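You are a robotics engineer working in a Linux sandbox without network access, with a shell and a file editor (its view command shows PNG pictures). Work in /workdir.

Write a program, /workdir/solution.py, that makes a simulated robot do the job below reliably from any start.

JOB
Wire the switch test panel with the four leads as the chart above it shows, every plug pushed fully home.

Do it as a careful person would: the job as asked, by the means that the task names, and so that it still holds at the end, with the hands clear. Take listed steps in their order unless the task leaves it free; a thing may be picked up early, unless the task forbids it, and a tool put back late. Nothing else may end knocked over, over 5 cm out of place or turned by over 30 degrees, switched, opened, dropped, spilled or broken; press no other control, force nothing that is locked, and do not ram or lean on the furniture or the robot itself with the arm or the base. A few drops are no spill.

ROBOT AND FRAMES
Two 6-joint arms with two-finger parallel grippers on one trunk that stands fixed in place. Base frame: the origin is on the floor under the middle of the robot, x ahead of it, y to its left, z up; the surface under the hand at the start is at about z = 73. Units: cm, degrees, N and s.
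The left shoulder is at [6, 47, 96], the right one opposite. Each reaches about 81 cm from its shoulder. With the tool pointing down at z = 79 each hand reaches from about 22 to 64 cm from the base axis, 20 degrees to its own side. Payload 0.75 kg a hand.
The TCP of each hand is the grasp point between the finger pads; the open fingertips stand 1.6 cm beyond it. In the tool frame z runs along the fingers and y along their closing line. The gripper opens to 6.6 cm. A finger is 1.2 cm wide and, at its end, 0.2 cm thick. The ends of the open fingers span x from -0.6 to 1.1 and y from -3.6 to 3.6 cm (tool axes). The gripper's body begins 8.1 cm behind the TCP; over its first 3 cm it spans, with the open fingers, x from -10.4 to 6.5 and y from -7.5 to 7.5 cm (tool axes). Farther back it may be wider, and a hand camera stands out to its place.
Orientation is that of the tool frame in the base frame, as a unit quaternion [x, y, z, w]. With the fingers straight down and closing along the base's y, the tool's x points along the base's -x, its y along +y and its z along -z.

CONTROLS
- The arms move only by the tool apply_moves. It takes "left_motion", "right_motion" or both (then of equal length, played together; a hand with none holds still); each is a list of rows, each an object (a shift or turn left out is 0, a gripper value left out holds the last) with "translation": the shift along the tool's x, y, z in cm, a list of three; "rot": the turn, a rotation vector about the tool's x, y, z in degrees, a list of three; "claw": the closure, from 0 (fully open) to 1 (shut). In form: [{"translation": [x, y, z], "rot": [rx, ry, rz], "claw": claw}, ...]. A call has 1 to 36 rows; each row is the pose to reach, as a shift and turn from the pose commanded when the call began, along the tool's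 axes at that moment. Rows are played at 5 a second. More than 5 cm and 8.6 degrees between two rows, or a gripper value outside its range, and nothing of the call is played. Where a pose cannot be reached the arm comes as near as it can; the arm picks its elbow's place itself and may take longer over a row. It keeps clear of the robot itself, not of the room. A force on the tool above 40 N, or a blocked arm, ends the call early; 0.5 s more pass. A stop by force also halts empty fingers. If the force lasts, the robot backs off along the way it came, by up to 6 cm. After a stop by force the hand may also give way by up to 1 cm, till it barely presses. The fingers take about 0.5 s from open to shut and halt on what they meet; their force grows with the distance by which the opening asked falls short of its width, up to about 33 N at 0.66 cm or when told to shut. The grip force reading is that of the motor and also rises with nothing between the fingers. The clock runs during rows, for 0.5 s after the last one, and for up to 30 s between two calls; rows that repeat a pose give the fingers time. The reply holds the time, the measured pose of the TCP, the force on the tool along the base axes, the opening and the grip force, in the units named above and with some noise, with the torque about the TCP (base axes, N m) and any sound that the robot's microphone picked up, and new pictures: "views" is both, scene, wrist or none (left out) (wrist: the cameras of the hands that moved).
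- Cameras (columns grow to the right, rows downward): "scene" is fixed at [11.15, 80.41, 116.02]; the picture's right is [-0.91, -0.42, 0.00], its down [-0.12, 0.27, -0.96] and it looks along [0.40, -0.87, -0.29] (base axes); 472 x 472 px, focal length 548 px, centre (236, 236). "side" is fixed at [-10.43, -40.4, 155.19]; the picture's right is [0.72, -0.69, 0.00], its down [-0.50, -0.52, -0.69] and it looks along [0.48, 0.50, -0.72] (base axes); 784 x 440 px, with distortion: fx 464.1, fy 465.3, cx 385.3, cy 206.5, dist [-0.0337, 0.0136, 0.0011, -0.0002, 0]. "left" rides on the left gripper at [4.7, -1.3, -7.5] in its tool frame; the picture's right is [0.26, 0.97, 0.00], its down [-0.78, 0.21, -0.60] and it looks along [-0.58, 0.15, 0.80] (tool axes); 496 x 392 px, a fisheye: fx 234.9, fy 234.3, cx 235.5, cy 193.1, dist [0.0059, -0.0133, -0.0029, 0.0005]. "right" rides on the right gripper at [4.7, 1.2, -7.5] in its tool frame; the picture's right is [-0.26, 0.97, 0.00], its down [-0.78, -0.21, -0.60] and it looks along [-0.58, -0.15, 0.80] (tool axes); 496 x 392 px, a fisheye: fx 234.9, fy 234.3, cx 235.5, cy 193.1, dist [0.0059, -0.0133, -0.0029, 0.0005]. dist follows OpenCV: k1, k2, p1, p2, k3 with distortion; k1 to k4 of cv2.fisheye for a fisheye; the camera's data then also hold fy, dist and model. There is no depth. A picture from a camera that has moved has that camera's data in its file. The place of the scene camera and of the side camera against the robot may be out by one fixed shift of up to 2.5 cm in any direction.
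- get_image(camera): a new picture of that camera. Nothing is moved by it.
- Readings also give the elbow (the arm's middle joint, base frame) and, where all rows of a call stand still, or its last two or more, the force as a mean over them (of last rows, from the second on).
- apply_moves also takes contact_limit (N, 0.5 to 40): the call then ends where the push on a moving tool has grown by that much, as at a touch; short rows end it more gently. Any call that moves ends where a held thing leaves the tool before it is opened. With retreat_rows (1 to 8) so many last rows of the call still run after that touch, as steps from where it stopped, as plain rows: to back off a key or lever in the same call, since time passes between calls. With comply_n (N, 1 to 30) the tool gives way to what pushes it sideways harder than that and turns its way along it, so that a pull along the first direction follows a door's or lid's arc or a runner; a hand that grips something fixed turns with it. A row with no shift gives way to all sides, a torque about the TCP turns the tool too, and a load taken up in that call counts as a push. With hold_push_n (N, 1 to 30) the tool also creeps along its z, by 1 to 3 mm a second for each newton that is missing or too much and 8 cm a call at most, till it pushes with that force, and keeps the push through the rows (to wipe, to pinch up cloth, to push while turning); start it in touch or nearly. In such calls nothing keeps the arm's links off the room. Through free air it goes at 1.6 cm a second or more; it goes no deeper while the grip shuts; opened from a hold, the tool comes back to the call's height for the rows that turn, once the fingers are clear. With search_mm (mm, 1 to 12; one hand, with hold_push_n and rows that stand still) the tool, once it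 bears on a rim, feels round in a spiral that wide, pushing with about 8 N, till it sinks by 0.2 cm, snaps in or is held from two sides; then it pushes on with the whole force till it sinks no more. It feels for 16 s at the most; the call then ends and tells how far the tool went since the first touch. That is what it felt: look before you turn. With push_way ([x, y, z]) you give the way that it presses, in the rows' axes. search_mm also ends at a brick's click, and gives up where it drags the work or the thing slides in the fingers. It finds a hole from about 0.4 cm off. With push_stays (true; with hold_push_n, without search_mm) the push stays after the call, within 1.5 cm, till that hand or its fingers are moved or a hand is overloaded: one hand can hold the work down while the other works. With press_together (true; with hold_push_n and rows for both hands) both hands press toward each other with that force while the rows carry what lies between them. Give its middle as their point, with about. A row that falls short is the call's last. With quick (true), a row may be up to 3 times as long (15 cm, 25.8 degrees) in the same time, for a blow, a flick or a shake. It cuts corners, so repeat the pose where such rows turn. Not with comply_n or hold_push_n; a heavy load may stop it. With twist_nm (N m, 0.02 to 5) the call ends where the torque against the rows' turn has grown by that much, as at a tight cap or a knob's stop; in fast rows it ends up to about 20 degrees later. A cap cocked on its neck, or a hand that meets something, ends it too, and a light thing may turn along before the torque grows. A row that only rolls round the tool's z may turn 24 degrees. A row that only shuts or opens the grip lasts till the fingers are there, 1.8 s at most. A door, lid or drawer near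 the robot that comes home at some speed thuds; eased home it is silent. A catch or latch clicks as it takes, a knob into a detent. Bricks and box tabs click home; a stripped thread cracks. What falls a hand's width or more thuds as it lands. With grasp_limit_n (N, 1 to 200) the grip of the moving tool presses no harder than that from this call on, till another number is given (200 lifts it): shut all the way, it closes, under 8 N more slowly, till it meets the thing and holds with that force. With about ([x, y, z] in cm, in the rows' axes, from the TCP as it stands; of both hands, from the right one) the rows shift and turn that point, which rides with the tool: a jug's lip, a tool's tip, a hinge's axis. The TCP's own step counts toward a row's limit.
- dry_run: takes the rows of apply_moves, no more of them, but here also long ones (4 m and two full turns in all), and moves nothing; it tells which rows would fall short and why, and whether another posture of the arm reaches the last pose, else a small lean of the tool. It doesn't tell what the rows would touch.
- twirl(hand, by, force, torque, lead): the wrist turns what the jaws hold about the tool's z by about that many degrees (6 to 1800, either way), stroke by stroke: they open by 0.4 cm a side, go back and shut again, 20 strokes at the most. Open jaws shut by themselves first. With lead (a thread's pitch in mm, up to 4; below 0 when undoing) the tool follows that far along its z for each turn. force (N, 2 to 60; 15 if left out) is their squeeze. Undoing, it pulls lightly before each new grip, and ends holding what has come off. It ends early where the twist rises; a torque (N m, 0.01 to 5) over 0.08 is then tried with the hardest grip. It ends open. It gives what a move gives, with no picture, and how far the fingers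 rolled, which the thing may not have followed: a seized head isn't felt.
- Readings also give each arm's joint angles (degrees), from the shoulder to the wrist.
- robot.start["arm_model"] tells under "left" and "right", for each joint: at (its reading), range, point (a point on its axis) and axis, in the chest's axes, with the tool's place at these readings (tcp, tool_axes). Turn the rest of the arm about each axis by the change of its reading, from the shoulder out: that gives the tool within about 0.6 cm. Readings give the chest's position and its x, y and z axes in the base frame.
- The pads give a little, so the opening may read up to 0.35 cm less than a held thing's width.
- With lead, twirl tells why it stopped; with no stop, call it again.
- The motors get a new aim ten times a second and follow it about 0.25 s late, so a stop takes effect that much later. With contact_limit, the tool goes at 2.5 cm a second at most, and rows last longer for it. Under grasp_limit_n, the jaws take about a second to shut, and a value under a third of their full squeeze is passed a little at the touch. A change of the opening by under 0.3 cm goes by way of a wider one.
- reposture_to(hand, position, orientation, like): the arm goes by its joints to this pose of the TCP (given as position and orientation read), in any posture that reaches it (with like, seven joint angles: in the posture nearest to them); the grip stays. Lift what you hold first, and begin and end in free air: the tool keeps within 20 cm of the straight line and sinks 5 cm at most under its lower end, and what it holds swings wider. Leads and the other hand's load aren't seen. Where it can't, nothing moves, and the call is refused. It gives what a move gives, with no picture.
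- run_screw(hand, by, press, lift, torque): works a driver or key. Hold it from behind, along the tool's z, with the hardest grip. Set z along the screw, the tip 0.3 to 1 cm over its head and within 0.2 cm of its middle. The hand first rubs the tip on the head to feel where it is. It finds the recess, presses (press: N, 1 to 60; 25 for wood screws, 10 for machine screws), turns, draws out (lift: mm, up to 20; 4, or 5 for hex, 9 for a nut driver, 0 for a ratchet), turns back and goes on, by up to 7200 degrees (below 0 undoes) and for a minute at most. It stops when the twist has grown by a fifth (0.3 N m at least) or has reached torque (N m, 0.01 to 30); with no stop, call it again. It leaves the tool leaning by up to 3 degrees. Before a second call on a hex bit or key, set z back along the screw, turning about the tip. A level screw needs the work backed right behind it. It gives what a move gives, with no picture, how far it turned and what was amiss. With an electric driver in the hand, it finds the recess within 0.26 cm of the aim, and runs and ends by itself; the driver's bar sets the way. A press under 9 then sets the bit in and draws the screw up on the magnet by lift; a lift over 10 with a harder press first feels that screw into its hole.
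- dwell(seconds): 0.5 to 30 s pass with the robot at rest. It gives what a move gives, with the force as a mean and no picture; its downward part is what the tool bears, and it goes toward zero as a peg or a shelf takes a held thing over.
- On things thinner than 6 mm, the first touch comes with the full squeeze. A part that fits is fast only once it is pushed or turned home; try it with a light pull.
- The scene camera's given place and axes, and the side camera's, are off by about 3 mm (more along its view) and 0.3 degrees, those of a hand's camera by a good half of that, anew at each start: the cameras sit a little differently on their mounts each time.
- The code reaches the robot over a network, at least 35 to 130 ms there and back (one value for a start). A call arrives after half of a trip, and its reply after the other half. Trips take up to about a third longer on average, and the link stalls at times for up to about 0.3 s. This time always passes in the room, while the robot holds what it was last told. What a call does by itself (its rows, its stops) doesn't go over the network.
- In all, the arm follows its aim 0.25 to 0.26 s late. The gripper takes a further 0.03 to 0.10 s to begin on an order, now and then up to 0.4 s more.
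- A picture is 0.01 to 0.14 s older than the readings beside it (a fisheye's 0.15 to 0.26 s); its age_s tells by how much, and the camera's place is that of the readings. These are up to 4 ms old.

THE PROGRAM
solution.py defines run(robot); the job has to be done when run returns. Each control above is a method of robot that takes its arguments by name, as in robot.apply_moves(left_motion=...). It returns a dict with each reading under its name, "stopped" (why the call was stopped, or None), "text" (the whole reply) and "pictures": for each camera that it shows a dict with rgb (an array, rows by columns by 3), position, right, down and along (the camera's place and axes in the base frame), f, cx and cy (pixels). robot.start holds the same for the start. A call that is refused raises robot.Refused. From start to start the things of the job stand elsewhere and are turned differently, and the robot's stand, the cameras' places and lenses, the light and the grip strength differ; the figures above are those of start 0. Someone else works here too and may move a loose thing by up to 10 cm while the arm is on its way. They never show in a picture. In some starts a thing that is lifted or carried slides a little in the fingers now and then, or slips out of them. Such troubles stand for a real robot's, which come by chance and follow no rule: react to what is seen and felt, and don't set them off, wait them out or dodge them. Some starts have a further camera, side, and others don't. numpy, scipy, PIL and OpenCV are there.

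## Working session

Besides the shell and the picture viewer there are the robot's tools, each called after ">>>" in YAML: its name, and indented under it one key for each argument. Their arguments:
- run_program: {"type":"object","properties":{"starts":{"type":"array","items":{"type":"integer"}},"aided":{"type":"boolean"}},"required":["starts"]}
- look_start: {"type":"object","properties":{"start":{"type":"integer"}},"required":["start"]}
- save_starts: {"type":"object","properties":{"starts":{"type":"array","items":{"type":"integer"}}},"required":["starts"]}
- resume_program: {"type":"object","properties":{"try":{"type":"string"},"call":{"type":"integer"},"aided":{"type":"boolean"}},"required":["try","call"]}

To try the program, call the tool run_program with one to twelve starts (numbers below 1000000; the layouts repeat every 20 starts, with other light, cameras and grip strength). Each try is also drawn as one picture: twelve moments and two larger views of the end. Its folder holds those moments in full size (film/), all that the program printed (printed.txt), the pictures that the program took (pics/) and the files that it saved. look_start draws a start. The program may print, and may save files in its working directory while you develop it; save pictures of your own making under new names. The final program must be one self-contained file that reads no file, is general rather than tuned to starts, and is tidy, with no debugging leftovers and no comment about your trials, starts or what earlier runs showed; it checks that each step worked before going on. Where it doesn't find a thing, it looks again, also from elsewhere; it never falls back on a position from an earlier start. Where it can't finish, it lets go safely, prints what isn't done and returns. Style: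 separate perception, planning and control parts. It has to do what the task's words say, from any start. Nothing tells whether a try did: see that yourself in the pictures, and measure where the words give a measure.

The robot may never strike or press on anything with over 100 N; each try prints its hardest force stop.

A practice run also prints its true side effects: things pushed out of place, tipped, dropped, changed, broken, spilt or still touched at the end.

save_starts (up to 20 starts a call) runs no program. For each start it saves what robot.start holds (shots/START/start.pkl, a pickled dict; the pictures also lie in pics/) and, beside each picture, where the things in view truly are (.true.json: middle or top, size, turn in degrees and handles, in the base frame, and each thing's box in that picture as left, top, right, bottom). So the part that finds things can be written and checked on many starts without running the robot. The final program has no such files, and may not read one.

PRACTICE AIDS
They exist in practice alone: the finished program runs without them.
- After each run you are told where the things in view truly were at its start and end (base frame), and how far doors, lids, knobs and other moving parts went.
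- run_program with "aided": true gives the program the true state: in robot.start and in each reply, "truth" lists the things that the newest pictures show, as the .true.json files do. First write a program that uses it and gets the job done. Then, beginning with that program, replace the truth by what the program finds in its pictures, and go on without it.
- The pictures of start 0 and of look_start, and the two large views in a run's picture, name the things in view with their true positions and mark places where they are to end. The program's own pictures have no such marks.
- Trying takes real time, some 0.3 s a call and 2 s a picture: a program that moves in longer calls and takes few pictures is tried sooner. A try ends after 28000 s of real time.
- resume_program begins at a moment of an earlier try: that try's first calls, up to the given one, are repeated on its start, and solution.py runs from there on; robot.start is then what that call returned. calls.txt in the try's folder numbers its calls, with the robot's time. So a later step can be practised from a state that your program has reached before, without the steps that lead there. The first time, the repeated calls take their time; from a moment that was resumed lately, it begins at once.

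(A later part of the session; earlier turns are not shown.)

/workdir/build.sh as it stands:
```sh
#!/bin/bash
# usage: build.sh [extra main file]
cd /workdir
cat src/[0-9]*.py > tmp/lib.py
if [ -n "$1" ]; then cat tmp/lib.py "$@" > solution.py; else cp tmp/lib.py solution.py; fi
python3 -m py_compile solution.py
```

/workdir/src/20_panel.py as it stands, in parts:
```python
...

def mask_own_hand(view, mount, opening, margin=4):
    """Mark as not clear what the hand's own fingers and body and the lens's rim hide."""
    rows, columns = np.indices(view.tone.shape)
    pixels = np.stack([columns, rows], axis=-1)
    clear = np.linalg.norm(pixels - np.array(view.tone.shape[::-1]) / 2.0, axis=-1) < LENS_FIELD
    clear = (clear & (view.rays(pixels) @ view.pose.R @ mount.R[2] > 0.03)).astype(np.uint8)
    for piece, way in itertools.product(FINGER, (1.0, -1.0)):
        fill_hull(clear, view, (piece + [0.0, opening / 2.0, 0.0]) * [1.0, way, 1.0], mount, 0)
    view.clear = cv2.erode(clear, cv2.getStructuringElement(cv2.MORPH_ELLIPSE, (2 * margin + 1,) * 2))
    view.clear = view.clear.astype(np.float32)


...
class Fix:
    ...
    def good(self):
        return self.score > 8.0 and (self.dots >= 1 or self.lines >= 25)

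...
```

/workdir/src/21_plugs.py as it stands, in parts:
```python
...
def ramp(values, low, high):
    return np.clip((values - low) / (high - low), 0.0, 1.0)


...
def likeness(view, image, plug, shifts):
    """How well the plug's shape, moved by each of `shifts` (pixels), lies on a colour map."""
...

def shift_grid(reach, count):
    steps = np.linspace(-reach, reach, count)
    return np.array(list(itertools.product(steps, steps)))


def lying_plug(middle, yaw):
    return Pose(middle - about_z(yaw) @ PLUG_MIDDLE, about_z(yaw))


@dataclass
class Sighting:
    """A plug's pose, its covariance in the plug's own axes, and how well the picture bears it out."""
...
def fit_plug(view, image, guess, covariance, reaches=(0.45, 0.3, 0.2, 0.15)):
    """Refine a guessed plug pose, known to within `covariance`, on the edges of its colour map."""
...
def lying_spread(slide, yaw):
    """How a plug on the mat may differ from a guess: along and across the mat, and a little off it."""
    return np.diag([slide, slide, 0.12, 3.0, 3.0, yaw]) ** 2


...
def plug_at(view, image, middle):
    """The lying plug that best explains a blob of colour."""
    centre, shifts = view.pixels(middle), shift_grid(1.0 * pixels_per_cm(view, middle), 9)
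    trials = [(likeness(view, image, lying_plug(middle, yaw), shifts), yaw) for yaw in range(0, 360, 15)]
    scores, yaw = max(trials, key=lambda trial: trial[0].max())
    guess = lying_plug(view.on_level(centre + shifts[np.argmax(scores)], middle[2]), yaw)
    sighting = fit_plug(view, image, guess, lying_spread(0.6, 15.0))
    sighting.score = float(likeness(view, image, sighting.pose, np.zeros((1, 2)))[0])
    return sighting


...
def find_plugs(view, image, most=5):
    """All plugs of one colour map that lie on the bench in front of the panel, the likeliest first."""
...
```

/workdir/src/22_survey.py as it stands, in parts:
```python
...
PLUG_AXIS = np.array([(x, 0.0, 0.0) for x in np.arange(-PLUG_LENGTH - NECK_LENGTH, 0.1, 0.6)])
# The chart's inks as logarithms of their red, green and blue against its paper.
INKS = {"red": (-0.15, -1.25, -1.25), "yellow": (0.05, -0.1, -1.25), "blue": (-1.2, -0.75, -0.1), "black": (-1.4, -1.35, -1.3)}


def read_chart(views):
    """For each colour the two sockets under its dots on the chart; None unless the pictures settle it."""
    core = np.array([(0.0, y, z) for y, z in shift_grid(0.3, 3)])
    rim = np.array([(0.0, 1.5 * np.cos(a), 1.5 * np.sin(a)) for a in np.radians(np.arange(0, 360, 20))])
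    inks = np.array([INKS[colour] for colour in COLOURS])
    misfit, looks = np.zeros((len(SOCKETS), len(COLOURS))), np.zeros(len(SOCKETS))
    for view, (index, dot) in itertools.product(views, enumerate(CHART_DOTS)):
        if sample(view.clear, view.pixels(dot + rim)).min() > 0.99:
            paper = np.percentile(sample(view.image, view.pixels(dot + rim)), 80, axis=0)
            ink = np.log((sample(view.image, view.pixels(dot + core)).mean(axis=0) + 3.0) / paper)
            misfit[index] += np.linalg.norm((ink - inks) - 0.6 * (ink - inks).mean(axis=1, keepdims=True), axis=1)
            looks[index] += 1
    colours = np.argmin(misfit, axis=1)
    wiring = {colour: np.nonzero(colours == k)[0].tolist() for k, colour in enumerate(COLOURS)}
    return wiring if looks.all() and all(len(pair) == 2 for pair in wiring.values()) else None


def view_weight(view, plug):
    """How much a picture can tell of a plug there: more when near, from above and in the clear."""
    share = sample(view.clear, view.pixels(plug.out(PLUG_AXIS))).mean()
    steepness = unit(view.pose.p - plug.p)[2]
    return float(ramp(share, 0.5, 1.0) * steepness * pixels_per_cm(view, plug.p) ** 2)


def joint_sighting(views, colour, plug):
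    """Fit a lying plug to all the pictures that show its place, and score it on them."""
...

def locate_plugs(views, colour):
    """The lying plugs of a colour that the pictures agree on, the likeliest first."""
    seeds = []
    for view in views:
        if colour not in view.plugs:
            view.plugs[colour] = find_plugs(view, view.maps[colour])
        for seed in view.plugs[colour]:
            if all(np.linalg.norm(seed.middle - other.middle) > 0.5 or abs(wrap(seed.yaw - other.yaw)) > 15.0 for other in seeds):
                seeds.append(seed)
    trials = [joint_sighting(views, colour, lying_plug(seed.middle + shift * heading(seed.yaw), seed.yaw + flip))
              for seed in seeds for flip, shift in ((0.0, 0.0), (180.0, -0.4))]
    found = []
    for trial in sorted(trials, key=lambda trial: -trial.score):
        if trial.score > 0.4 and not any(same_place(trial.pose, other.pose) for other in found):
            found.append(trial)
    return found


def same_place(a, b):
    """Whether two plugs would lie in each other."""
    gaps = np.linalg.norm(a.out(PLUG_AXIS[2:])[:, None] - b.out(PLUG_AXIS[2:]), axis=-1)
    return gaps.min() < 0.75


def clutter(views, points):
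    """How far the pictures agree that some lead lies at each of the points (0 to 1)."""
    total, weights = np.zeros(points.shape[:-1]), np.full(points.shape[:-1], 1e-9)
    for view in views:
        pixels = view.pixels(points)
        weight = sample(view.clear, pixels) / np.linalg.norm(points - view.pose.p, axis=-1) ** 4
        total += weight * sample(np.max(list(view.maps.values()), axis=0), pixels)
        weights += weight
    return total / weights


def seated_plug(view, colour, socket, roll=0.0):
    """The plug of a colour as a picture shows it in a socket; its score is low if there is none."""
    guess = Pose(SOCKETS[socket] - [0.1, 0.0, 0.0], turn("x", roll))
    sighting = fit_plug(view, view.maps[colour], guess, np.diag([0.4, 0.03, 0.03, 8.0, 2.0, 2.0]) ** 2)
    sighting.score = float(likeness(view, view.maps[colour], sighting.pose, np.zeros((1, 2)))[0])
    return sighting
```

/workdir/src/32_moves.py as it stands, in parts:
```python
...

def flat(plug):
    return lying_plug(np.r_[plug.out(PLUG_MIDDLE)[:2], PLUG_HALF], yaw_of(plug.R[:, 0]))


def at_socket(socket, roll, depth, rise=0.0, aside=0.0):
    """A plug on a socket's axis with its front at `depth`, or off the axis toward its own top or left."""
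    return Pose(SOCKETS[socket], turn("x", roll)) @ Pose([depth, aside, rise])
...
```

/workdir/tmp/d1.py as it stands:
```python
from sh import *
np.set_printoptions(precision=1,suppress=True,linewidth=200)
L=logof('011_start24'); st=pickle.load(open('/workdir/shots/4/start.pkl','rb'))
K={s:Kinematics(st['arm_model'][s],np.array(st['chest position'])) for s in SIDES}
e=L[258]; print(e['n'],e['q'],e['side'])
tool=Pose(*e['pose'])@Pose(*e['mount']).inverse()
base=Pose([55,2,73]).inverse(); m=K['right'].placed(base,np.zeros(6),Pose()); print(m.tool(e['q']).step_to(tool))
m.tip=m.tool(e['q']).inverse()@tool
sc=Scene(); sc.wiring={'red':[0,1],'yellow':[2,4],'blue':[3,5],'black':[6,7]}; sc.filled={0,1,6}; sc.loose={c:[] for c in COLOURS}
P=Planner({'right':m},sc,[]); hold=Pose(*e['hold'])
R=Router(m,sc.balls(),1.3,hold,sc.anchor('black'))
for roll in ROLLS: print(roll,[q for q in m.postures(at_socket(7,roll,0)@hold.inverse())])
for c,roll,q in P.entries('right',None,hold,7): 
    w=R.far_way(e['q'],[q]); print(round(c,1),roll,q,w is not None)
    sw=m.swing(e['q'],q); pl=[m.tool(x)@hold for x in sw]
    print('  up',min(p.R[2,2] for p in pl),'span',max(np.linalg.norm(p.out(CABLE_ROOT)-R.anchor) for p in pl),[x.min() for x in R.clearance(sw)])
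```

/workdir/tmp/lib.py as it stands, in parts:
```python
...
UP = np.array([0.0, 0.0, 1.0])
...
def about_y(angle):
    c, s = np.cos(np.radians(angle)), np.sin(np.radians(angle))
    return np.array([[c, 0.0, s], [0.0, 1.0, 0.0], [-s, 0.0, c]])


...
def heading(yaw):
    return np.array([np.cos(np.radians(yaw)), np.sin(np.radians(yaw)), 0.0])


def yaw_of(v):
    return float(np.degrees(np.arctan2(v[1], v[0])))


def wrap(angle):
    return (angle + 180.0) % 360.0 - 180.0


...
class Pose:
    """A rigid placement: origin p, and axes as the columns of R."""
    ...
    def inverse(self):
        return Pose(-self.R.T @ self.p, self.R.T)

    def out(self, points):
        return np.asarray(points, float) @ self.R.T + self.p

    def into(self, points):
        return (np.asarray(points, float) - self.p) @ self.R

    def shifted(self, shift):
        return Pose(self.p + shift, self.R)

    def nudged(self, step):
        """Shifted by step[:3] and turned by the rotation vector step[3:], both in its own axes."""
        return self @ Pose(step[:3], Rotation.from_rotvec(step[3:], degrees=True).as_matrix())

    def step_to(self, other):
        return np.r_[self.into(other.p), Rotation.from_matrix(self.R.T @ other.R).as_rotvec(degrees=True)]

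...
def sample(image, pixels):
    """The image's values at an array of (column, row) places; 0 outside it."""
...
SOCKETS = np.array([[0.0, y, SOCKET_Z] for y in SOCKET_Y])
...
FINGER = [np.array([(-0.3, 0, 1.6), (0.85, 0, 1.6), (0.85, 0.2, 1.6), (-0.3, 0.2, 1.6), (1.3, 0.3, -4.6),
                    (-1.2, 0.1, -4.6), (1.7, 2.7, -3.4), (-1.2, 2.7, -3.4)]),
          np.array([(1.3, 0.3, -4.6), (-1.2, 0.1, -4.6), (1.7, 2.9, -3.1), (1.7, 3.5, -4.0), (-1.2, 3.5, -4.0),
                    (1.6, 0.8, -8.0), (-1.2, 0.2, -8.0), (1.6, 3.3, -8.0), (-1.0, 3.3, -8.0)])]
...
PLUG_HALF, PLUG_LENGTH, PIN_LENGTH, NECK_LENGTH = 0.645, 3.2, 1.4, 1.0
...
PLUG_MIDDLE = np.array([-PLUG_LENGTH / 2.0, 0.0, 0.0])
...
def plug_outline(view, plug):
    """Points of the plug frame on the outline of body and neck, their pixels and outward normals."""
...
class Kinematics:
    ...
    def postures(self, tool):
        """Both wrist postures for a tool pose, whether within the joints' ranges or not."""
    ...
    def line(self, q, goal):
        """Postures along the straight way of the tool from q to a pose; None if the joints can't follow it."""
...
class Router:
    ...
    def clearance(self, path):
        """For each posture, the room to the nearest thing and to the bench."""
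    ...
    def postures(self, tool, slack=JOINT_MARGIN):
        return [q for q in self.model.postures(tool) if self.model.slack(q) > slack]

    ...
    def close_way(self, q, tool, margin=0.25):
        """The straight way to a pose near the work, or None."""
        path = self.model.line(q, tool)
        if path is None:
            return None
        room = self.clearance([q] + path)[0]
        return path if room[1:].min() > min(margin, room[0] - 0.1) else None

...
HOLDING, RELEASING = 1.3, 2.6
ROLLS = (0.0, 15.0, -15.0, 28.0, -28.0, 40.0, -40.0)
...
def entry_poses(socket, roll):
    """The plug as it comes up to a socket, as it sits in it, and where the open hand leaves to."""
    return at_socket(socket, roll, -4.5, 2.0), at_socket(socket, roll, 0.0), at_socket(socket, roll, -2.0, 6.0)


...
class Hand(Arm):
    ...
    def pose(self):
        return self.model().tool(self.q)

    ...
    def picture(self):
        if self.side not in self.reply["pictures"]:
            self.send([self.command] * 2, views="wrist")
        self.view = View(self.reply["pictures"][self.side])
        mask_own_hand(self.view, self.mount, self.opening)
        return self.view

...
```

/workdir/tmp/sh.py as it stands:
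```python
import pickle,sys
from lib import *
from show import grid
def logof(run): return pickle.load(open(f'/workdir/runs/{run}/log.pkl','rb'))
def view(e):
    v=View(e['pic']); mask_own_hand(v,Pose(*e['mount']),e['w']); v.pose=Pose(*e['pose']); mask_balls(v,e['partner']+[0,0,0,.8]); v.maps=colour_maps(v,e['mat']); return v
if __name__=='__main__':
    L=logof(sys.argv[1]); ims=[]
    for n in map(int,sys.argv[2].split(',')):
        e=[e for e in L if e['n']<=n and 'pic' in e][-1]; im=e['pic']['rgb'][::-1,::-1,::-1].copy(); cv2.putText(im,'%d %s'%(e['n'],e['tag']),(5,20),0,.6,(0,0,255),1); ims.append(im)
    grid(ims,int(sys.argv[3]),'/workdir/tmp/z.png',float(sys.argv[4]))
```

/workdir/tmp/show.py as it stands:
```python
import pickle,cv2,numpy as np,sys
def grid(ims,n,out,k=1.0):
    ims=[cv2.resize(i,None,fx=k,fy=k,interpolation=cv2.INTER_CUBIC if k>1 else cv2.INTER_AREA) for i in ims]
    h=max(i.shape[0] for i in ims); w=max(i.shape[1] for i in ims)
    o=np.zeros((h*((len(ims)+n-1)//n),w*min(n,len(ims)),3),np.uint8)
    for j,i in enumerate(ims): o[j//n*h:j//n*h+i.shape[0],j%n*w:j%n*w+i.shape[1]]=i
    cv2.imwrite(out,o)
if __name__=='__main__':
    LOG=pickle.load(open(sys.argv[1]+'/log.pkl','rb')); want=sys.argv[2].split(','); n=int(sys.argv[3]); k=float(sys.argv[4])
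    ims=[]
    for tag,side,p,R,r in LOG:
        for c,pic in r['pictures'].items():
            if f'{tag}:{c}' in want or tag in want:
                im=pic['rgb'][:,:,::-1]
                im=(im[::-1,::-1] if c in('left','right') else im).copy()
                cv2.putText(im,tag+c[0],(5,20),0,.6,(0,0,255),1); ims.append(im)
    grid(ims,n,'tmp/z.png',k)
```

```bash
cd /workdir/tmp && cat >> d1.py <<'E'
router=P.router('right',None,RELEASING)
for roll in ROLLS:
    before, home, after = (pose @ hold.inverse() for pose in entry_poses(7, roll))
    for q in router.postures(home):
        room,h=router.clearance([q]); ways=[router.close_way(q,p) for p in (before,after)]
        l=m.line(q,after)
        print(roll,q,room,h,[None if w is None else np.abs(w[-1]-q).max().round() for w in ways], None if l is None else router.clearance(l)[0])
E
python3 d1.py | tail -14
```

```text
0.0 [ 34.7  34.1 106.  -76.1  21.9 106.2] [0.7] [4.6] [np.float64(9.0), None] [0.6 0.7 0.3 0.4 0.3 0.1 0.4]
0.0 [ 34.7  34.1 106.  103.9 -21.9 -73.8] [0.7] [4.6] [np.float64(9.0), None] [0.6 0.7 0.3 0.4 0.3 0.1 0.4]
15.0 [  29.5   32.5  111.6 -124.4    9.8  159.8] [0.5] [4.2] [np.float64(10.0), None] [0.4 0.4 0.2 0.4 0.2 0.1 0.4]
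15.0 [ 29.5  32.5 111.6  55.6  -9.8 -20.2] [0.5] [4.2] [np.float64(10.0), None] [0.4 0.4 0.2 0.4 0.2 0.1 0.4]
-15.0 [ 39.3  37.8  99.1 -66.9  37.3  90.7] [0.5] [4.2] [np.float64(8.0), None] [0.4 0.5 0.2 0.4 0.2 0.1 0.4]
-15.0 [ 39.3  37.8  99.1 113.1 -37.3 -89.3] [0.5] [4.2] [np.float64(8.0), None] [0.4 0.5 0.2 0.4 0.2 0.1 0.4]
28.0 [  24.9   33.3  115.1  167.5   15.9 -128.1] [0.4] [3.9] [None, None] [0.4 0.4 0.2 0.4 0.3 0.1 0.4]
28.0 [ 24.9  33.3 115.1 -12.5 -15.9  51.9] [0.4] [3.9] [np.float64(11.0), None] [0.4 0.4 0.2 0.4 0.3 0.1 0.4]
-28.0 [ 42.8  42.5  92.4 -65.2  50.2  82.3] [0.4] [4.] [np.float64(7.0), None] [0.4 0.4 0.2 0.4 0.3 0.1 0.4]
-28.0 [ 42.8  42.5  92.4 114.8 -50.2 -97.7] [0.4] [4.] [np.float64(7.0), None] [0.4 0.4 0.2 0.4 0.3 0.1 0.4]
40.0 [  20.9   35.7  117.1  150.7   28.7 -108. ] [0.4] [3.7] [np.float64(11.0), None] [0.4 0.5 0.3 0.4 0.3 0.2 0.8]
40.0 [ 20.9  35.7 117.1 -29.3 -28.7  72. ] [0.4] [3.7] [np.float64(11.0), None] [0.4 0.5 0.3 0.4 0.3 0.2 0.8]
-40.0 [ 45.3  47.8  85.8 -65.8  61.4  75.5] [-1.6] [3.7] [np.float64(7.0), np.float64(7.0)] [-0.8 -0.1  0.3  0.4  0.3  0.2  0.8]
-40.0 [  45.3   47.8   85.8  114.2  -61.4 -104.5] [-1.6] [3.7] [np.float64(7.0), np.float64(7.0)] [-0.8 -0.1  0.3  0.4  0.3  0.2  0.8]
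```

```bash
cd /workdir && python3 - <<'E'
import re
p='src/22_survey.py'; s=open(p).read()
a=s.index('def locate_plugs'); b=s.index('def same_place')
s=s[:a]+'''def locate_plugs(views, colour, count, before):
    """Up to `count` lying plugs of a colour that the pictures agree on; `before` is where they were last seen."""
    found = [joint_sighting(views, colour, flat(plug.pose)) for plug in before]
    if len(found) == count and all(plug.score > 0.75 and np.linalg.norm(plug.middle - old.middle) < 0.5
                                   for plug, old in zip(found, before)):
        return found
    seeds = []
    for view in views:
        if colour not in view.plugs:
            view.plugs[colour] = find_plugs(view, view.maps[colour])
        for seed in view.plugs[colour]:
            if all(np.linalg.norm(seed.middle - other.middle) > 0.5 or abs(wrap(seed.yaw - other.yaw)) > 15.0 for other in seeds):
                seeds.append(seed)
    trials = found + [joint_sighting(views, colour, lying_plug(seed.middle + shift * heading(seed.yaw), seed.yaw + flip))
                      for seed in seeds for flip, shift in ((0.0, 0.0), (180.0, -0.4))]
    found = []
    for trial in sorted(trials, key=lambda trial: -trial.score):
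        if trial.score > 0.4 and not any(same_place(trial.pose, other.pose) for other in found):
            found.append(trial)
    return found[:count]


'''+s[b:]
a=s.index('def seated_plug')
s=s[:a]+'''def strand(views, colours, points):
    """How surely a cable of one of the colours passes through each point: it must show there in every picture."""
    best = np.zeros(points.shape[:-1])
    for colour in colours:
        least, looks = np.ones(points.shape[:-1]), np.zeros(points.shape[:-1])
        for view in views:
            pixels = view.pixels(points)
            seen = (sample(view.clear, pixels) > 0.99) & (np.linalg.norm(points - view.pose.p, axis=-1) < 42.0)
            widened = cv2.dilate(view.maps[colour], np.ones((3, 3), np.uint8))
            least = np.where(seen, np.minimum(least, sample(widened, pixels)), least)
            looks += seen
        best = np.maximum(best, least * (looks >= 2))
    return best


def seated_plug(views, colour, socket):
    """How well the pictures show a plug of that colour in a socket, and by how much it stands out of it."""
    guess = Pose(SOCKETS[socket])
    weights = np.array([view_weight(view, guess) for view in views])
    found = []
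    for view, weight in zip(views, weights):
        if weight > 0.2 * weights.max():
            image = view.maps[colour]
            fits = [fit_plug(view, image, guess.shifted([-gap, 0.0, 0.0]), SEATED_SPREAD) for gap in (0.0, 0.7)]
            score, gap = max((fit_score(view, image, fit.pose), -fit.pose.p[0]) for fit in fits)
            found.append((score, gap, weight))
    if not found:
        return None
    scores, gaps, weights = np.transpose(found)
    return float(np.average(scores, weights=weights)), float(np.average(gaps, weights=weights))


def held_plug(view, colour, guess):
    """The plug between the fingers, which may have slid or swung there since it was last seen."""
    image = view.maps[colour]

    def refined(pose):
        sighting = fit_plug(view, image, pose, HELD_SPREAD)
        sighting.score = fit_score(view, image, sighting.pose)
        return sighting

    near = refined(guess)
    if near.score > 0.6 and np.linalg.norm(guess.step_to(near.pose) / np.sqrt(np.diag(HELD_SPREAD))) < 2.0:
        return near
    middle = Pose(PLUG_MIDDLE)
    slips = [guess @ middle.nudged([x, 0.0, z, 0.0, pitch, 0.0]) @ middle.inverse()
             for x in (-1.0, -0.5, 0.0, 0.5, 1.0) for z in (-0.7, -0.35, 0.0, 0.35, 0.7) for pitch in range(-40, 21, 10)]
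    slips.sort(key=lambda pose: -fit_score(view, image, pose))
    far = max(map(refined, [near.pose] + slips[:4]), key=lambda sighting: sighting.score)
    return far if far.score > near.score + 0.03 else near
'''
s=s.replace('''INKS = {''','''INKS = {''').replace('''

def read_chart''','''
SEATED_SPREAD = np.diag([0.4, 0.03, 0.03, 20.0, 2.0, 2.0]) ** 2
HELD_SPREAD = np.diag([0.25, 0.06, 0.25, 2.0, 4.0, 1.2]) ** 2


def read_chart''',1)
open(p,'w').write(s)
p='src/21_plugs.py'; s=open(p).read()
s=s.replace('''def shift_grid(''','''def fit_score(view, image, plug):
    return float(likeness(view, image, plug, np.zeros((1, 2)))[0])


def shift_grid(''')
s=s.replace("float(likeness(view, image, sighting.pose, np.zeros((1, 2)))[0])","fit_score(view, image, sighting.pose)")
s=s.replace('''@dataclass
class Sighting''','''def flat(plug):
    return lying_plug(np.r_[plug.out(PLUG_MIDDLE)[:2], PLUG_HALF], yaw_of(plug.R[:, 0]))


@dataclass
class Sighting''')
open(p,'w').write(s)
p='src/32_moves.py'; s=open(p).read()
s=s.replace('''def flat(plug):
    return lying_plug(np.r_[plug.out(PLUG_MIDDLE)[:2], PLUG_HALF], yaw_of(plug.R[:, 0]))


''','')
open(p,'w').write(s)
E
./build.sh; cd tmp; cat > d2.py <<'E'
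from sh import *
import time
np.set_printoptions(precision=2,suppress=True,linewidth=200)
L=logof('011_start24'); W={'red':[0,1],'yellow':[2,4],'blue':[3,5],'black':[6,7]}
# seated
grp=[]
for e in L:
    if e['tag']=='survey' and 'pic' in e: grp.append(e)
    elif e['tag']!='survey' and grp:
        if grp[-1]['n'] in range(70,400):
            V=[view(g) for g in grp]; t=time.time()
            print(grp[-1]['n'],sorted(grp[-1]['filled']),' '.join('%d:%.2f/%.2f'%(k,*(seated_plug(V,c,k) or (9,9))) for c in W for k in W[c]),round(time.time()-t,1))
        grp=[]
rng=np.random.default_rng(0)
for e in [e for e in L if e.get('hold') is not None][::3]:
    v=view(e); g=Pose(*e['pose'])@Pose(*e['mount']).inverse()@Pose(*e['hold']); t=time.time(); n=held_plug(v,e['colour'],g); t=time.time()-t
    M=Pose(PLUG_MIDDLE); d=rng.uniform(-1,1,6)*[.8,0,.5,0,18,0]; t2=time.time(); m=held_plug(v,e['colour'],n.pose@M.nudged(d)@M.inverse())
    print(e['n'],e['colour'],round(n.score,2),g.step_to(n.pose),round(t,2),'| pert',d[[0,2,4]],round(m.score,2),n.pose.step_to(m.pose)[[0,2,4]],'tip',m.pose.out([1.4,0,0])-n.pose.out([1.4,0,0]),round(time.time()-t2,2))
E
python3 d2.py
```

```text
75 [0] 0:0.84/-0.06 1:0.02/0.70 2:-0.00/0.60 4:-0.02/0.70 3:-0.02/0.70 5:-0.01/0.56 6:0.39/-0.44 7:0.37/-0.25 0.8
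91 [0] 0:0.83/-0.07 1:0.02/0.70 2:0.00/0.70 4:-0.02/0.70 3:-0.02/0.70 5:-0.01/0.56 6:0.36/-0.41 7:0.39/-0.26 0.8
169 [0, 1] 0:0.89/-0.04 1:0.83/0.04 2:0.00/0.21 4:-0.02/0.70 3:-0.02/0.70 5:-0.01/0.47 6:0.41/-0.41 7:0.36/-0.25 0.7
185 [0, 1] 0:0.84/-0.04 1:0.83/-0.08 2:0.00/0.21 4:-0.02/0.70 3:-0.02/0.70 5:-0.01/0.48 6:0.37/-0.37 7:0.41/-0.27 0.7
201 [0, 1] 0:0.83/-0.03 1:0.81/-0.04 2:0.00/0.70 4:-0.02/0.70 3:-0.02/0.50 5:-0.01/0.57 6:0.38/-0.41 7:0.37/-0.26 0.7
217 [0, 1] 0:0.83/-0.03 1:0.81/0.03 2:0.00/0.70 4:-0.02/0.70 3:-0.02/0.70 5:-0.00/0.58 6:0.40/-0.45 7:0.36/-0.26 0.7
252 [0, 1, 6] 0:0.84/-0.04 1:0.82/-0.01 2:0.00/0.70 4:-0.01/0.70 3:-0.02/0.70 5:-0.01/0.47 6:0.83/-0.29 7:0.38/-0.27 0.8
268 [0, 1, 6] 0:0.83/-0.03 1:0.86/-0.09 2:0.00/0.70 4:-0.02/0.70 3:-0.02/0.50 5:-0.01/0.57 6:0.86/-0.29 7:0.37/-0.28 0.7
284 [0, 1, 6] 0:0.83/-0.07 1:0.82/-0.08 2:0.00/0.21 4:-0.02/0.70 3:-0.01/0.54 5:-0.01/0.57 6:0.87/-0.28 7:0.37/-0.26 0.7
324 [0, 1, 6, 7] 0:0.85/-0.14 1:0.82/-0.10 2:0.00/0.21 4:-0.01/0.70 3:-0.02/0.70 5:-0.01/0.48 6:0.90/-0.29 7:0.61/-0.35 0.7
394 [0, 1, 4, 6, 7] 0:0.87/-0.09 1:0.82/0.01 2:0.00/0.70 4:0.86/-0.02 3:-0.02/0.70 5:-0.01/0.56 6:0.92/-0.24 7:0.63/-0.38 0.7
14 yellow 0.47 [ 0.07  0.01  0.03  0.03  0.57 -0.22] 0.61 | pert [ 0.22 -0.46 11.28] 0.5 [ 0.56 -0.49  2.44] tip [ 0.55  0.08 -0.55] 0.58
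31 yellow 0.71 [ 0.17  0.01  0.14  0.39 -0.76 -0.17] 0.03 | pert [ 0.17  0.04 11.37] 0.73 [-0.    0.13 -4.77] tip [-0.03 -0.    0.24] 0.53
48 red 0.6 [ 0.04  0.02  0.05  0.19 -0.97 -0.25] 0.03 | pert [ 0.57  0.23 13.07] 0.65 [ 0.34 -0.12 -5.65] tip [0.33 0.02 0.03] 0.56
83 red 0.58 [-0.07  0.02  0.22  0.32  2.08  0.27] 0.54 | pert [-0.32 -0.47  6.14] 0.58 [-0.11 -0.02 -0.85] tip [-0.02  0.11  0.01] 0.53
100 red 0.59 [ 0.07  0.02  0.34  0.15  0.61 -0.56] 0.56 | pert [0.18 0.5  6.68] 0.56 [-0.04  0.02  0.53] tip [-0.04 -0.01  0.01] 0.56
113 red 0.6 [ 0.08  0.01  0.36  0.2   0.13 -0.48] 0.53 | pert [ 0.3  -0.36  0.91] 0.58 [ 0.24 -0.06 -1.7 ] tip [ 0.23  0.01 -0.02] 0.52
136 red 0.57 [ 0.08  0.01  0.36  0.19  0.1  -0.47] 0.53 | pert [-0.02  0.43  2.58] 0.55 [-0.11  0.06  0.14] tip [-0.11 -0.    0.06] 0.54
177 blue 0.57 [ 0.08  0.    0.02 -0.16  1.8   0.33] 0.55 | pert [ 0.15 -0.11 -9.82] 0.58 [ 0.25 -0.03 -2.74] tip [0.25 0.01 0.03] 0.57
208 black 0.72 [ 0.14  0.    0.36 -0.01  0.55 -0.08] 0.02 | pert [-0.67  0.29 13.55] 0.72 [-0.14  0.05  1.05] tip [-0.14  0.05  0.03] 0.54
225 black 0.68 [ 0.01 -0.01 -0.02  0.02  0.32  0.34] 0.02 | pert [-0.26 -0.05 -9.7 ] 0.69 [-0.18  0.07  1.21] tip [-0.18  0.03  0.03] 0.55
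259 black 0.68 [ 0.03 -0.02  0.17 -0.17 -0.71  0.33] 0.03 | pert [-0.15 -0.41 -7.25] 0.67 [ 0.08 -0.   -1.57] tip [0.05 0.07 0.04] 0.02
276 black 0.68 [-0.02 -0.02  0.14 -0.2  -1.65  0.28] 0.03 | pert [-0.48 -0.13  4.65] 0.64 [-0.28  0.03  3.24] tip [-0.13 -0.24 -0.06] 0.02
293 black 0.61 [ -0.37  -0.04   1.25  -0.25 -28.85   0.75] 0.57 | pert [-0.1  -0.    4.33] 0.6 [-0.06 -0.13  4.21] tip [ 0.06  0.15 -0.18] 0.59
332 yellow 0.64 [ 0.05  0.    0.16  0.13 -0.19 -0.22] 0.02 | pert [0.72 0.26 1.06] 0.64 [ 0.4  -0.09 -3.38] tip [ 0.4   0.01 -0.01] 0.64
345 yellow 0.66 [ 0.05  0.    0.18  0.07 -0.17 -0.09] 0.03 | pert [ -0.14   0.21 -13.86] 0.66 [ 0.06  0.   -1.23] tip [0.06 0.01 0.03] 0.77
357 yellow 0.66 [ 0.02  0.    0.25  0.28 -2.29 -0.11] 0.03 | pert [ 0.68 -0.49 17.32] 0.66 [-0.07  0.06 -0.74] tip [-0.07  0.01  0.08] 0.67
401 blue 0.6 [ 0.89 -0.01 -1.28  0.27 21.49  0.26] 0.59 | pert [-0.56  0.39 -0.72] 0.59 [-0.07  0.   -0.02] tip [-0.05 -0.03  0.03] 0.62
404 blue 0.59 [ 0.54 -0.   -0.02 -0.09  1.66  0.27] 0.56 | pert [ 0.48 -0.23 -2.06] 0.61 [ 0.42 -0.1  -2.38] tip [ 0.42  0.01 -0.06] 0.03
```

```bash
cd /workdir/tmp; cat > d3.py <<'E'
from sh import *
L=logof(sys.argv[1]); ims=[]
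for n in map(int,sys.argv[2].split(',')):
    e=L[n-1]; v=view(e); g=Pose(*e['pose'])@Pose(*e['mount']).inverse()@Pose(*e['hold']); c=e['colour']
    f=fit_plug(v,v.maps[c],g,HELD_SPREAD)
    cx,cy=v.pixels(f.pose.out([-2,0,0])).astype(int); k=3; r=55
    im=v.rgb[:,:,::-1].copy(); im[v.clear<1]=im[v.clear<1]*0.6+np.array([0,40,0])
    im=cv2.resize(im[cy-r-15:cy+r+15,cx-r:cx+r],None,fx=k,fy=k,interpolation=cv2.INTER_CUBIC)
    for p in plug_outline(v,f.pose)[1]:
        q=((p-[cx-r,cy-r-15]+.5)*k).astype(int); cv2.circle(im,tuple(map(int,q)),1,(255,255,255),-1)
    im=im[::-1,::-1].copy(); cv2.putText(im,str(n),(3,15),0,.5,(0,0,255),1); ims.append(im)
grid(ims,4,'z.png',1)
E
python3 d3.py 011_start24 14,48,83,177,227,293,401,404
```

```text
(no output)
```

View /workdir/tmp/z.png

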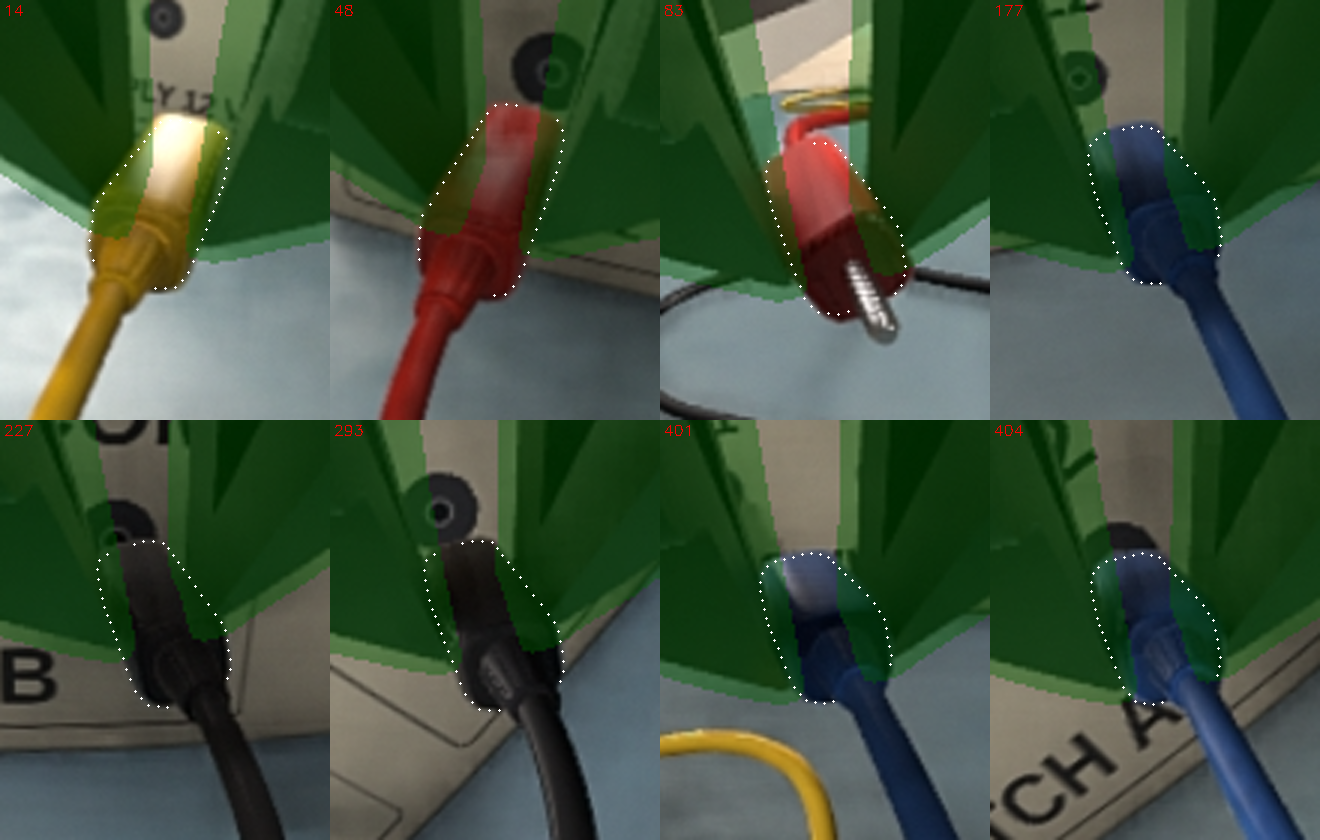

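```bash
cd /workdir && python3 - <<'E'
p='src/20_panel.py'; s=open(p).read()
s=s.replace("def mask_own_hand(view, mount, opening, margin=4):","def mask_own_hand(view, mount, opening, margin=4, fingers=(1.0, -1.0)):")
s=s.replace("itertools.product(FINGER, (1.0, -1.0))","itertools.product(FINGER, fingers)")
open(p,'w').write(s)
p='src/22_survey.py'; s=open(p).read()
a=s.index('def held_plug')
s=s[:a]+'''def held_plug(view, mount, opening, colour, guess):
    """The plug between the fingers, which may have slid or swung there from the pose `guess`."""
    view = copy.copy(view)
    # Only the finger on the camera's side hides the plug, but a black plug doesn't stand out from the other one.
    mask_own_hand(view, mount, opening, 2, (1.0, -1.0) if colour == "black" else (np.sign(mount.p[1]),))
    near = fit_plug(view, view.maps[colour], guess, HELD_SPREAD)
    if near.score > 0.7:
        return near
    middle = Pose(PLUG_MIDDLE)
    slips = [guess @ middle.nudged([x, 0.0, z, 0.0, pitch, 0.0]) @ middle.inverse()
             for x in (-0.6, 0.0, 0.6) for z in (-0.45, 0.0, 0.45) for pitch in (-12.0, 0.0, 12.0)]
    far = max((fit_plug(view, view.maps[colour], pose, HELD_SPREAD) for pose in slips),
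              key=lambda fit: fit.score - 0.04 * np.linalg.norm(guess.step_to(fit.pose) / np.sqrt(np.diag(HELD_SPREAD))))
    return far if far.score > near.score + 0.15 else near
'''
open(p,'w').write(s)
E
./build.sh; cd tmp; cat > d2.py <<'E'
from sh import *
import time
np.set_printoptions(precision=2,suppress=True,linewidth=200)
L=logof('011_start24'); T=Pose([55,2,73])
rng=np.random.default_rng(0)
for e in [e for e in L if e.get('hold') is not None][::2]:
    v=view(e); g=Pose(*e['pose'])@Pose(*e['mount']).inverse()@Pose(*e['hold']); A=(v,Pose(*e['mount']),e['w'],e['colour']); t=time.time(); n=held_plug(*A,g); t=time.time()-t
    tt=min([t for t in e['truth'] if t['name']==e['colour']+' plug'],key=lambda t:np.linalg.norm(T.into(t['centre'])-g.p))
    M=Pose(PLUG_MIDDLE); d=rng.uniform(-1,1,6)*[.6,0,.4,0,12,0]; t2=time.time(); m=held_plug(*A,n.pose@M.nudged(d)@M.inverse())
    print(e['n'],e['colour'][:3],round(n.score,2),g.step_to(n.pose)[[0,2,4]],'err',n.pose.R.T@(n.pose.out([-1.4,0,0])-T.into(tt['centre'])),round(np.degrees(np.arcsin(n.pose.R[2,0])),1),tt['tilt'],'| pert',d[[0,2,4]],round(m.score,2),n.pose.step_to(m.pose)[[0,2,4]],'tip',n.pose.into(m.pose.out([1.4,0,0]))[2].round(2))
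E
python3 d2.py
```

```text
14 yel 0.4 [ 0.04  0.1  -0.17] err [0.32 0.02 0.35] 0.7 92 | pert [ 0.16 -0.37  7.52] 0.41 [ 0.16 -0.53  7.92] tip -0.72
30 yel 0.63 [0.19 0.03 0.27] err [0.15 0.04 0.  ] -0.5 90 | pert [0.13 0.03 7.58] 0.6 [ 0.06 -0.07  3.47] tip -0.15
46 red 0.57 [ 0.07  0.   -0.37] err [ 0.27  0.15 -0.02] 0.1 90 | pert [0.43 0.18 8.72] 0.63 [ 0.26 -0.11 -3.56] tip -0.02
48 red 0.6 [ 0.03  0.06 -1.15] err [ 0.19  0.13 -0.06] 1.0 91 | pert [-0.24 -0.38  4.09] 0.56 [-0.03 -0.03  1.42] tip -0.07
82 red 0.61 [-0.04  0.23  0.82] err [-0.16  0.08  0.05] -0.5 86 | pert [0.14 0.4  4.45] 0.62 [0.11 0.07 1.68] tip 0.03
98 red 0.77 [0.11 0.33 0.88] err [ 0.39 -0.   -0.05] -1.1 89 | pert [ 0.23 -0.29  0.61] 0.77 [ 0.14 -0.04 -0.93] tip -0.02
100 red 0.67 [0.05 0.35 0.79] err [0.23 0.03 0.02] -1.1 89 | pert [-0.02  0.35  1.72] 0.65 [-0.06  0.03  0.2 ] tip 0.03
112 red 0.65 [0.07 0.36 0.54] err [ 0.23  0.05 -0.02] -0.3 90 | pert [ 0.11 -0.09 -6.55] 0.64 [ 0.17  0.02 -3.2 ] tip 0.1
125 red 0.65 [0.07 0.37 0.36] err [ 0.29  0.01 -0.05] -0.4 90 | pert [-0.5   0.23  9.04] 0.66 [ 0.1   0.01 -1.55] tip 0.05
136 red 0.66 [0.07 0.37 0.18] err [ 0.3   0.09 -0.06] -0.1 90 | pert [-0.2  -0.04 -6.46] 0.64 [-0.    0.06 -1.81] tip 0.11
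176 blu 0.88 [0.04 0.03 2.07] err [0.12 0.07 0.1 ] -2.4 90 | pert [-0.11 -0.33 -4.83] 0.89 [ 0.    0.01 -0.22] tip 0.01
192 blu 0.8 [ 0.02 -0.03  2.57] err [0.09 0.02 0.08] -2.8 90 | pert [-0.36 -0.11  3.1 ] 0.78 [-0.18  0.03  1.72] tip -0.01
208 bla 0.9 [0.14 0.36 0.62] err [0.23 0.06 0.35] -1.5 89 | pert [-0.07 -0.    2.89] 0.9 [-0.05  0.02  0.41] tip 0.01
224 bla 0.83 [ 0.12 -0.06  1.21] err [0.31 0.05 0.29] -0.1 91 | pert [0.54 0.21 0.7 ] 0.89 [ 0.28 -0.08 -2.25] tip -0.02
226 bla 0.79 [-0.05  0.01 -0.38] err [-0.02  0.05 -0.05] 0.1 90 | pert [-0.1   0.17 -9.24] 0.79 [ 0.15 -0.04 -1.02] tip -0.01
259 bla 0.92 [ 0.04  0.17 -0.75] err [0.24 0.07 0.03] 0.1 90 | pert [ 0.51 -0.39 11.55] 0.94 [ 0.04 -0.01 -0.35] tip -0.0
275 bla 0.87 [ 0.    0.09 -1.02] err [0.2  0.04 0.04] 0.4 90 | pert [-0.42  0.31 -0.48] 0.74 [-0.24  0.1   1.08] tip 0.08
291 bla 0.73 [-0.04  0.11 -2.12] err [0.28 0.05 0.08] 1.5 89 | pert [ 0.36 -0.19 -1.37] 0.79 [ 0.22 -0.03 -2.95] tip 0.04
293 bla 0.82 [-0.09  0.01 -0.45] err [ 0.19 -0.01 -0.04] 0.9 91 | pert [-0.55  0.09  5.26] 0.82 [-0.1   0.03  0.85] tip 0.01
331 yel 0.72 [0.08 0.15 0.51] err [ 0.22 -0.03  0.12] -1.4 90 | pert [0.31 0.34 8.19] 0.63 [ 0.03 -0.02  1.62] tip -0.06
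333 yel 0.63 [ 0.02  0.2  -0.45] err [-0.01  0.03  0.01] 0.0 91 | pert [-0.19  0.37 -5.79] 0.59 [-0.04  0.11 -2.29] tip 0.17
345 yel 0.67 [-0.06  0.21  0.84] err [-0.09  0.04  0.15] -2.0 90 | pert [ 0.47 -0.3   2.07] 0.58 [ 0.2  -0.07 -0.22] tip -0.06
356 yel 0.65 [ 0.02  0.24 -1.95] err [-0.    0.08  0.01] 2.2 93 | pert [ 0.37 -0.17  7.63] 0.57 [ 0.1  -0.07  0.64] tip -0.08
367 yel 0.68 [-0.    0.26 -2.15] err [-0.01 -0.01  0.06] 1.7 93 | pert [0.55 0.04 8.36] 0.7 [ 0.04  0.   -1.3 ] tip 0.04
401 blu 0.79 [0.01 0.11 4.71] err [ 0.18 -0.    0.08] -5.6 86 | pert [-0.11 -0.37 -2.03] 0.78 [-0.03 -0.01  0.38] tip -0.02
403 blu 0.72 [0.06 0.09 4.84] err [ 0.22  0.04 -0.11] -3.6 87 | pert [-0.59 -0.34 -5.43] 0.73 [-0.21  0.04  1.03] tip 0.01
```

```bash
cd /workdir && python3 - <<'E'
p='src/20_panel.py'; s=open(p).read()
s=s.replace("return self.score > 8.0 and (self.dots >= 1 or self.lines >= 25)","return self.score > 4.0 and (self.dots >= 1 or self.lines >= 10)")
open(p,'w').write(s)

p='src/21_plugs.py'; s=open(p).read()
s=s.replace("return np.diag([slide, slide, 0.12, 3.0, 3.0, yaw]) ** 2","return np.diag([slide, slide, 0.2, 3.0, 4.0, yaw]) ** 2")
s=s.replace('''@dataclass
class Sighting''','''def resting(plug):
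    """A lying plug's pose rid of the fit's noise: flat on the mat unless it clearly is propped up."""
    lift = max(plug.out(PLUG_MIDDLE)[2] - PLUG_HALF - 0.1, 0.0)
    pitch = -np.degrees(np.arcsin(plug.R[2, 0])) * ramp(lift, 0.05, 0.3)
    return flat(plug).shifted(lift * UP) @ Pose(PLUG_MIDDLE, about_y(pitch)) @ Pose(-PLUG_MIDDLE)


@dataclass
class Sighting''')
open(p,'w').write(s)

p='src/22_survey.py'; s=open(p).read()
s=s.replace('''def clutter(views, points):
    """How far the pictures agree that some lead lies at each of the points (0 to 1)."""''','''def clutter(views, colours, points):
    """How far the pictures agree that a lead of one of the colours lies at each of the points (0 to 1)."""''')
s=s.replace("np.max(list(view.maps.values()), axis=0)","np.max([view.maps[colour] for colour in colours], axis=0)")
s=s.replace('''            score, gap = max((fit_score(view, image, fit.pose), -fit.pose.p[0]) for fit in fits)
            found.append((score, gap, weight))
''','''            plug = max(fits, key=lambda fit: fit_score(view, image, fit.pose)).pose
            found.append((sample(image, view.pixels(plug.out(PLUG_AXIS[1:4]))).mean(), -plug.p[0], weight))
''')
s=s.replace('''    near = fit_plug(view, view.maps[colour], guess, HELD_SPREAD)
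    if near.score > 0.7:''','''    glare = cv2.dilate((view.rgb.min(axis=2) > 200).astype(np.uint8), np.ones((5, 5), np.uint8))
    view.clear[glare > 0] = 0.0
    near = fit_plug(view, view.maps[colour], guess, HELD_SPREAD)
    if near.score > 0.55:''')
open(p,'w').write(s)
E
./build.sh; cd tmp; cat > d4.py <<'E'
from sh import *
import time
np.set_printoptions(precision=2,suppress=True,linewidth=200)
L=logof(sys.argv[1]); W={'red':[0,1],'yellow':[2,4],'blue':[3,5],'black':[6,7]}
grp=[]
for e in L:
    if e['tag']=='survey' and 'pic' in e: grp.append(e)
    elif e['tag']!='survey' and grp:
        V=[view(g) for g in grp]; t=time.time()
        print(grp[-1]['n'],sorted(grp[-1]['filled']),' '.join('%d:%.2f/%.2f'%(k,*(seated_plug(V,c,k) or (9,9))) for c in W for k in W[c]),round(time.time()-t,1))
        grp=[]
E
python3 d4.py 011_start24 | tail -9; python3 d2.py | head -4
```

```text
169 [0, 1] 0:1.00/-0.04 1:1.00/0.04 2:0.00/0.00 4:0.00/0.00 3:0.00/0.00 5:0.00/0.00 6:0.00/-0.41 7:0.29/-0.25 0.6
185 [0, 1] 0:0.98/-0.04 1:0.99/-0.08 2:0.00/0.00 4:0.00/0.40 3:0.00/0.00 5:0.00/0.00 6:0.00/-0.37 7:0.25/-0.27 0.6
201 [0, 1] 0:1.00/-0.03 1:0.99/-0.04 2:0.00/0.00 4:0.00/0.47 3:0.00/0.00 5:0.00/0.00 6:0.00/-0.41 7:0.26/-0.26 0.7
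217 [0, 1] 0:0.98/-0.03 1:0.98/0.03 2:0.00/0.00 4:0.00/0.00 3:0.00/0.00 5:0.00/0.00 6:0.00/-0.45 7:0.22/-0.26 0.7
252 [0, 1, 6] 0:0.99/-0.04 1:0.98/-0.01 2:0.00/0.00 4:0.00/0.40 3:0.00/0.00 5:0.00/0.00 6:1.00/-0.29 7:0.26/-0.27 0.8
268 [0, 1, 6] 0:0.99/-0.03 1:1.00/-0.09 2:0.00/0.00 4:0.00/0.17 3:0.00/0.00 5:0.00/0.00 6:1.00/-0.29 7:0.18/-0.28 0.7
284 [0, 1, 6] 0:0.99/-0.07 1:1.00/-0.08 2:0.00/0.00 4:0.00/0.17 3:0.00/0.00 5:0.00/0.00 6:1.00/-0.28 7:0.15/-0.26 0.7
324 [0, 1, 6, 7] 0:1.00/-0.14 1:0.98/-0.10 2:0.00/0.00 4:0.00/0.40 3:0.00/0.00 5:0.00/0.00 6:1.00/-0.29 7:1.00/-0.35 0.7
394 [0, 1, 4, 6, 7] 0:1.00/-0.09 1:0.99/0.01 2:0.00/0.00 4:1.00/-0.02 3:0.00/0.00 5:0.00/0.00 6:1.00/-0.24 7:1.00/-0.38 0.7
14 yel 0.53 [-0.07  0.11  0.4 ] err [0.2  0.03 0.38] 0.1 92 | pert [ 0.16 -0.37  7.52] 0.43 [ 0.17 -0.52  8.14] tip -0.72
30 yel 0.63 [0.19 0.03 0.27] err [0.15 0.04 0.  ] -0.5 90 | pert [0.13 0.03 7.58] 0.6 [ 0.06 -0.07  3.47] tip -0.15
46 red 0.57 [ 0.07  0.   -0.37] err [ 0.27  0.15 -0.02] 0.1 90 | pert [0.43 0.18 8.72] 0.63 [ 0.26 -0.11 -3.56] tip -0.02
48 red 0.6 [ 0.03  0.06 -1.15] err [ 0.19  0.13 -0.06] 1.0 91 | pert [-0.24 -0.38  4.09] 0.56 [-0.03 -0.03  1.42] tip -0.07
```

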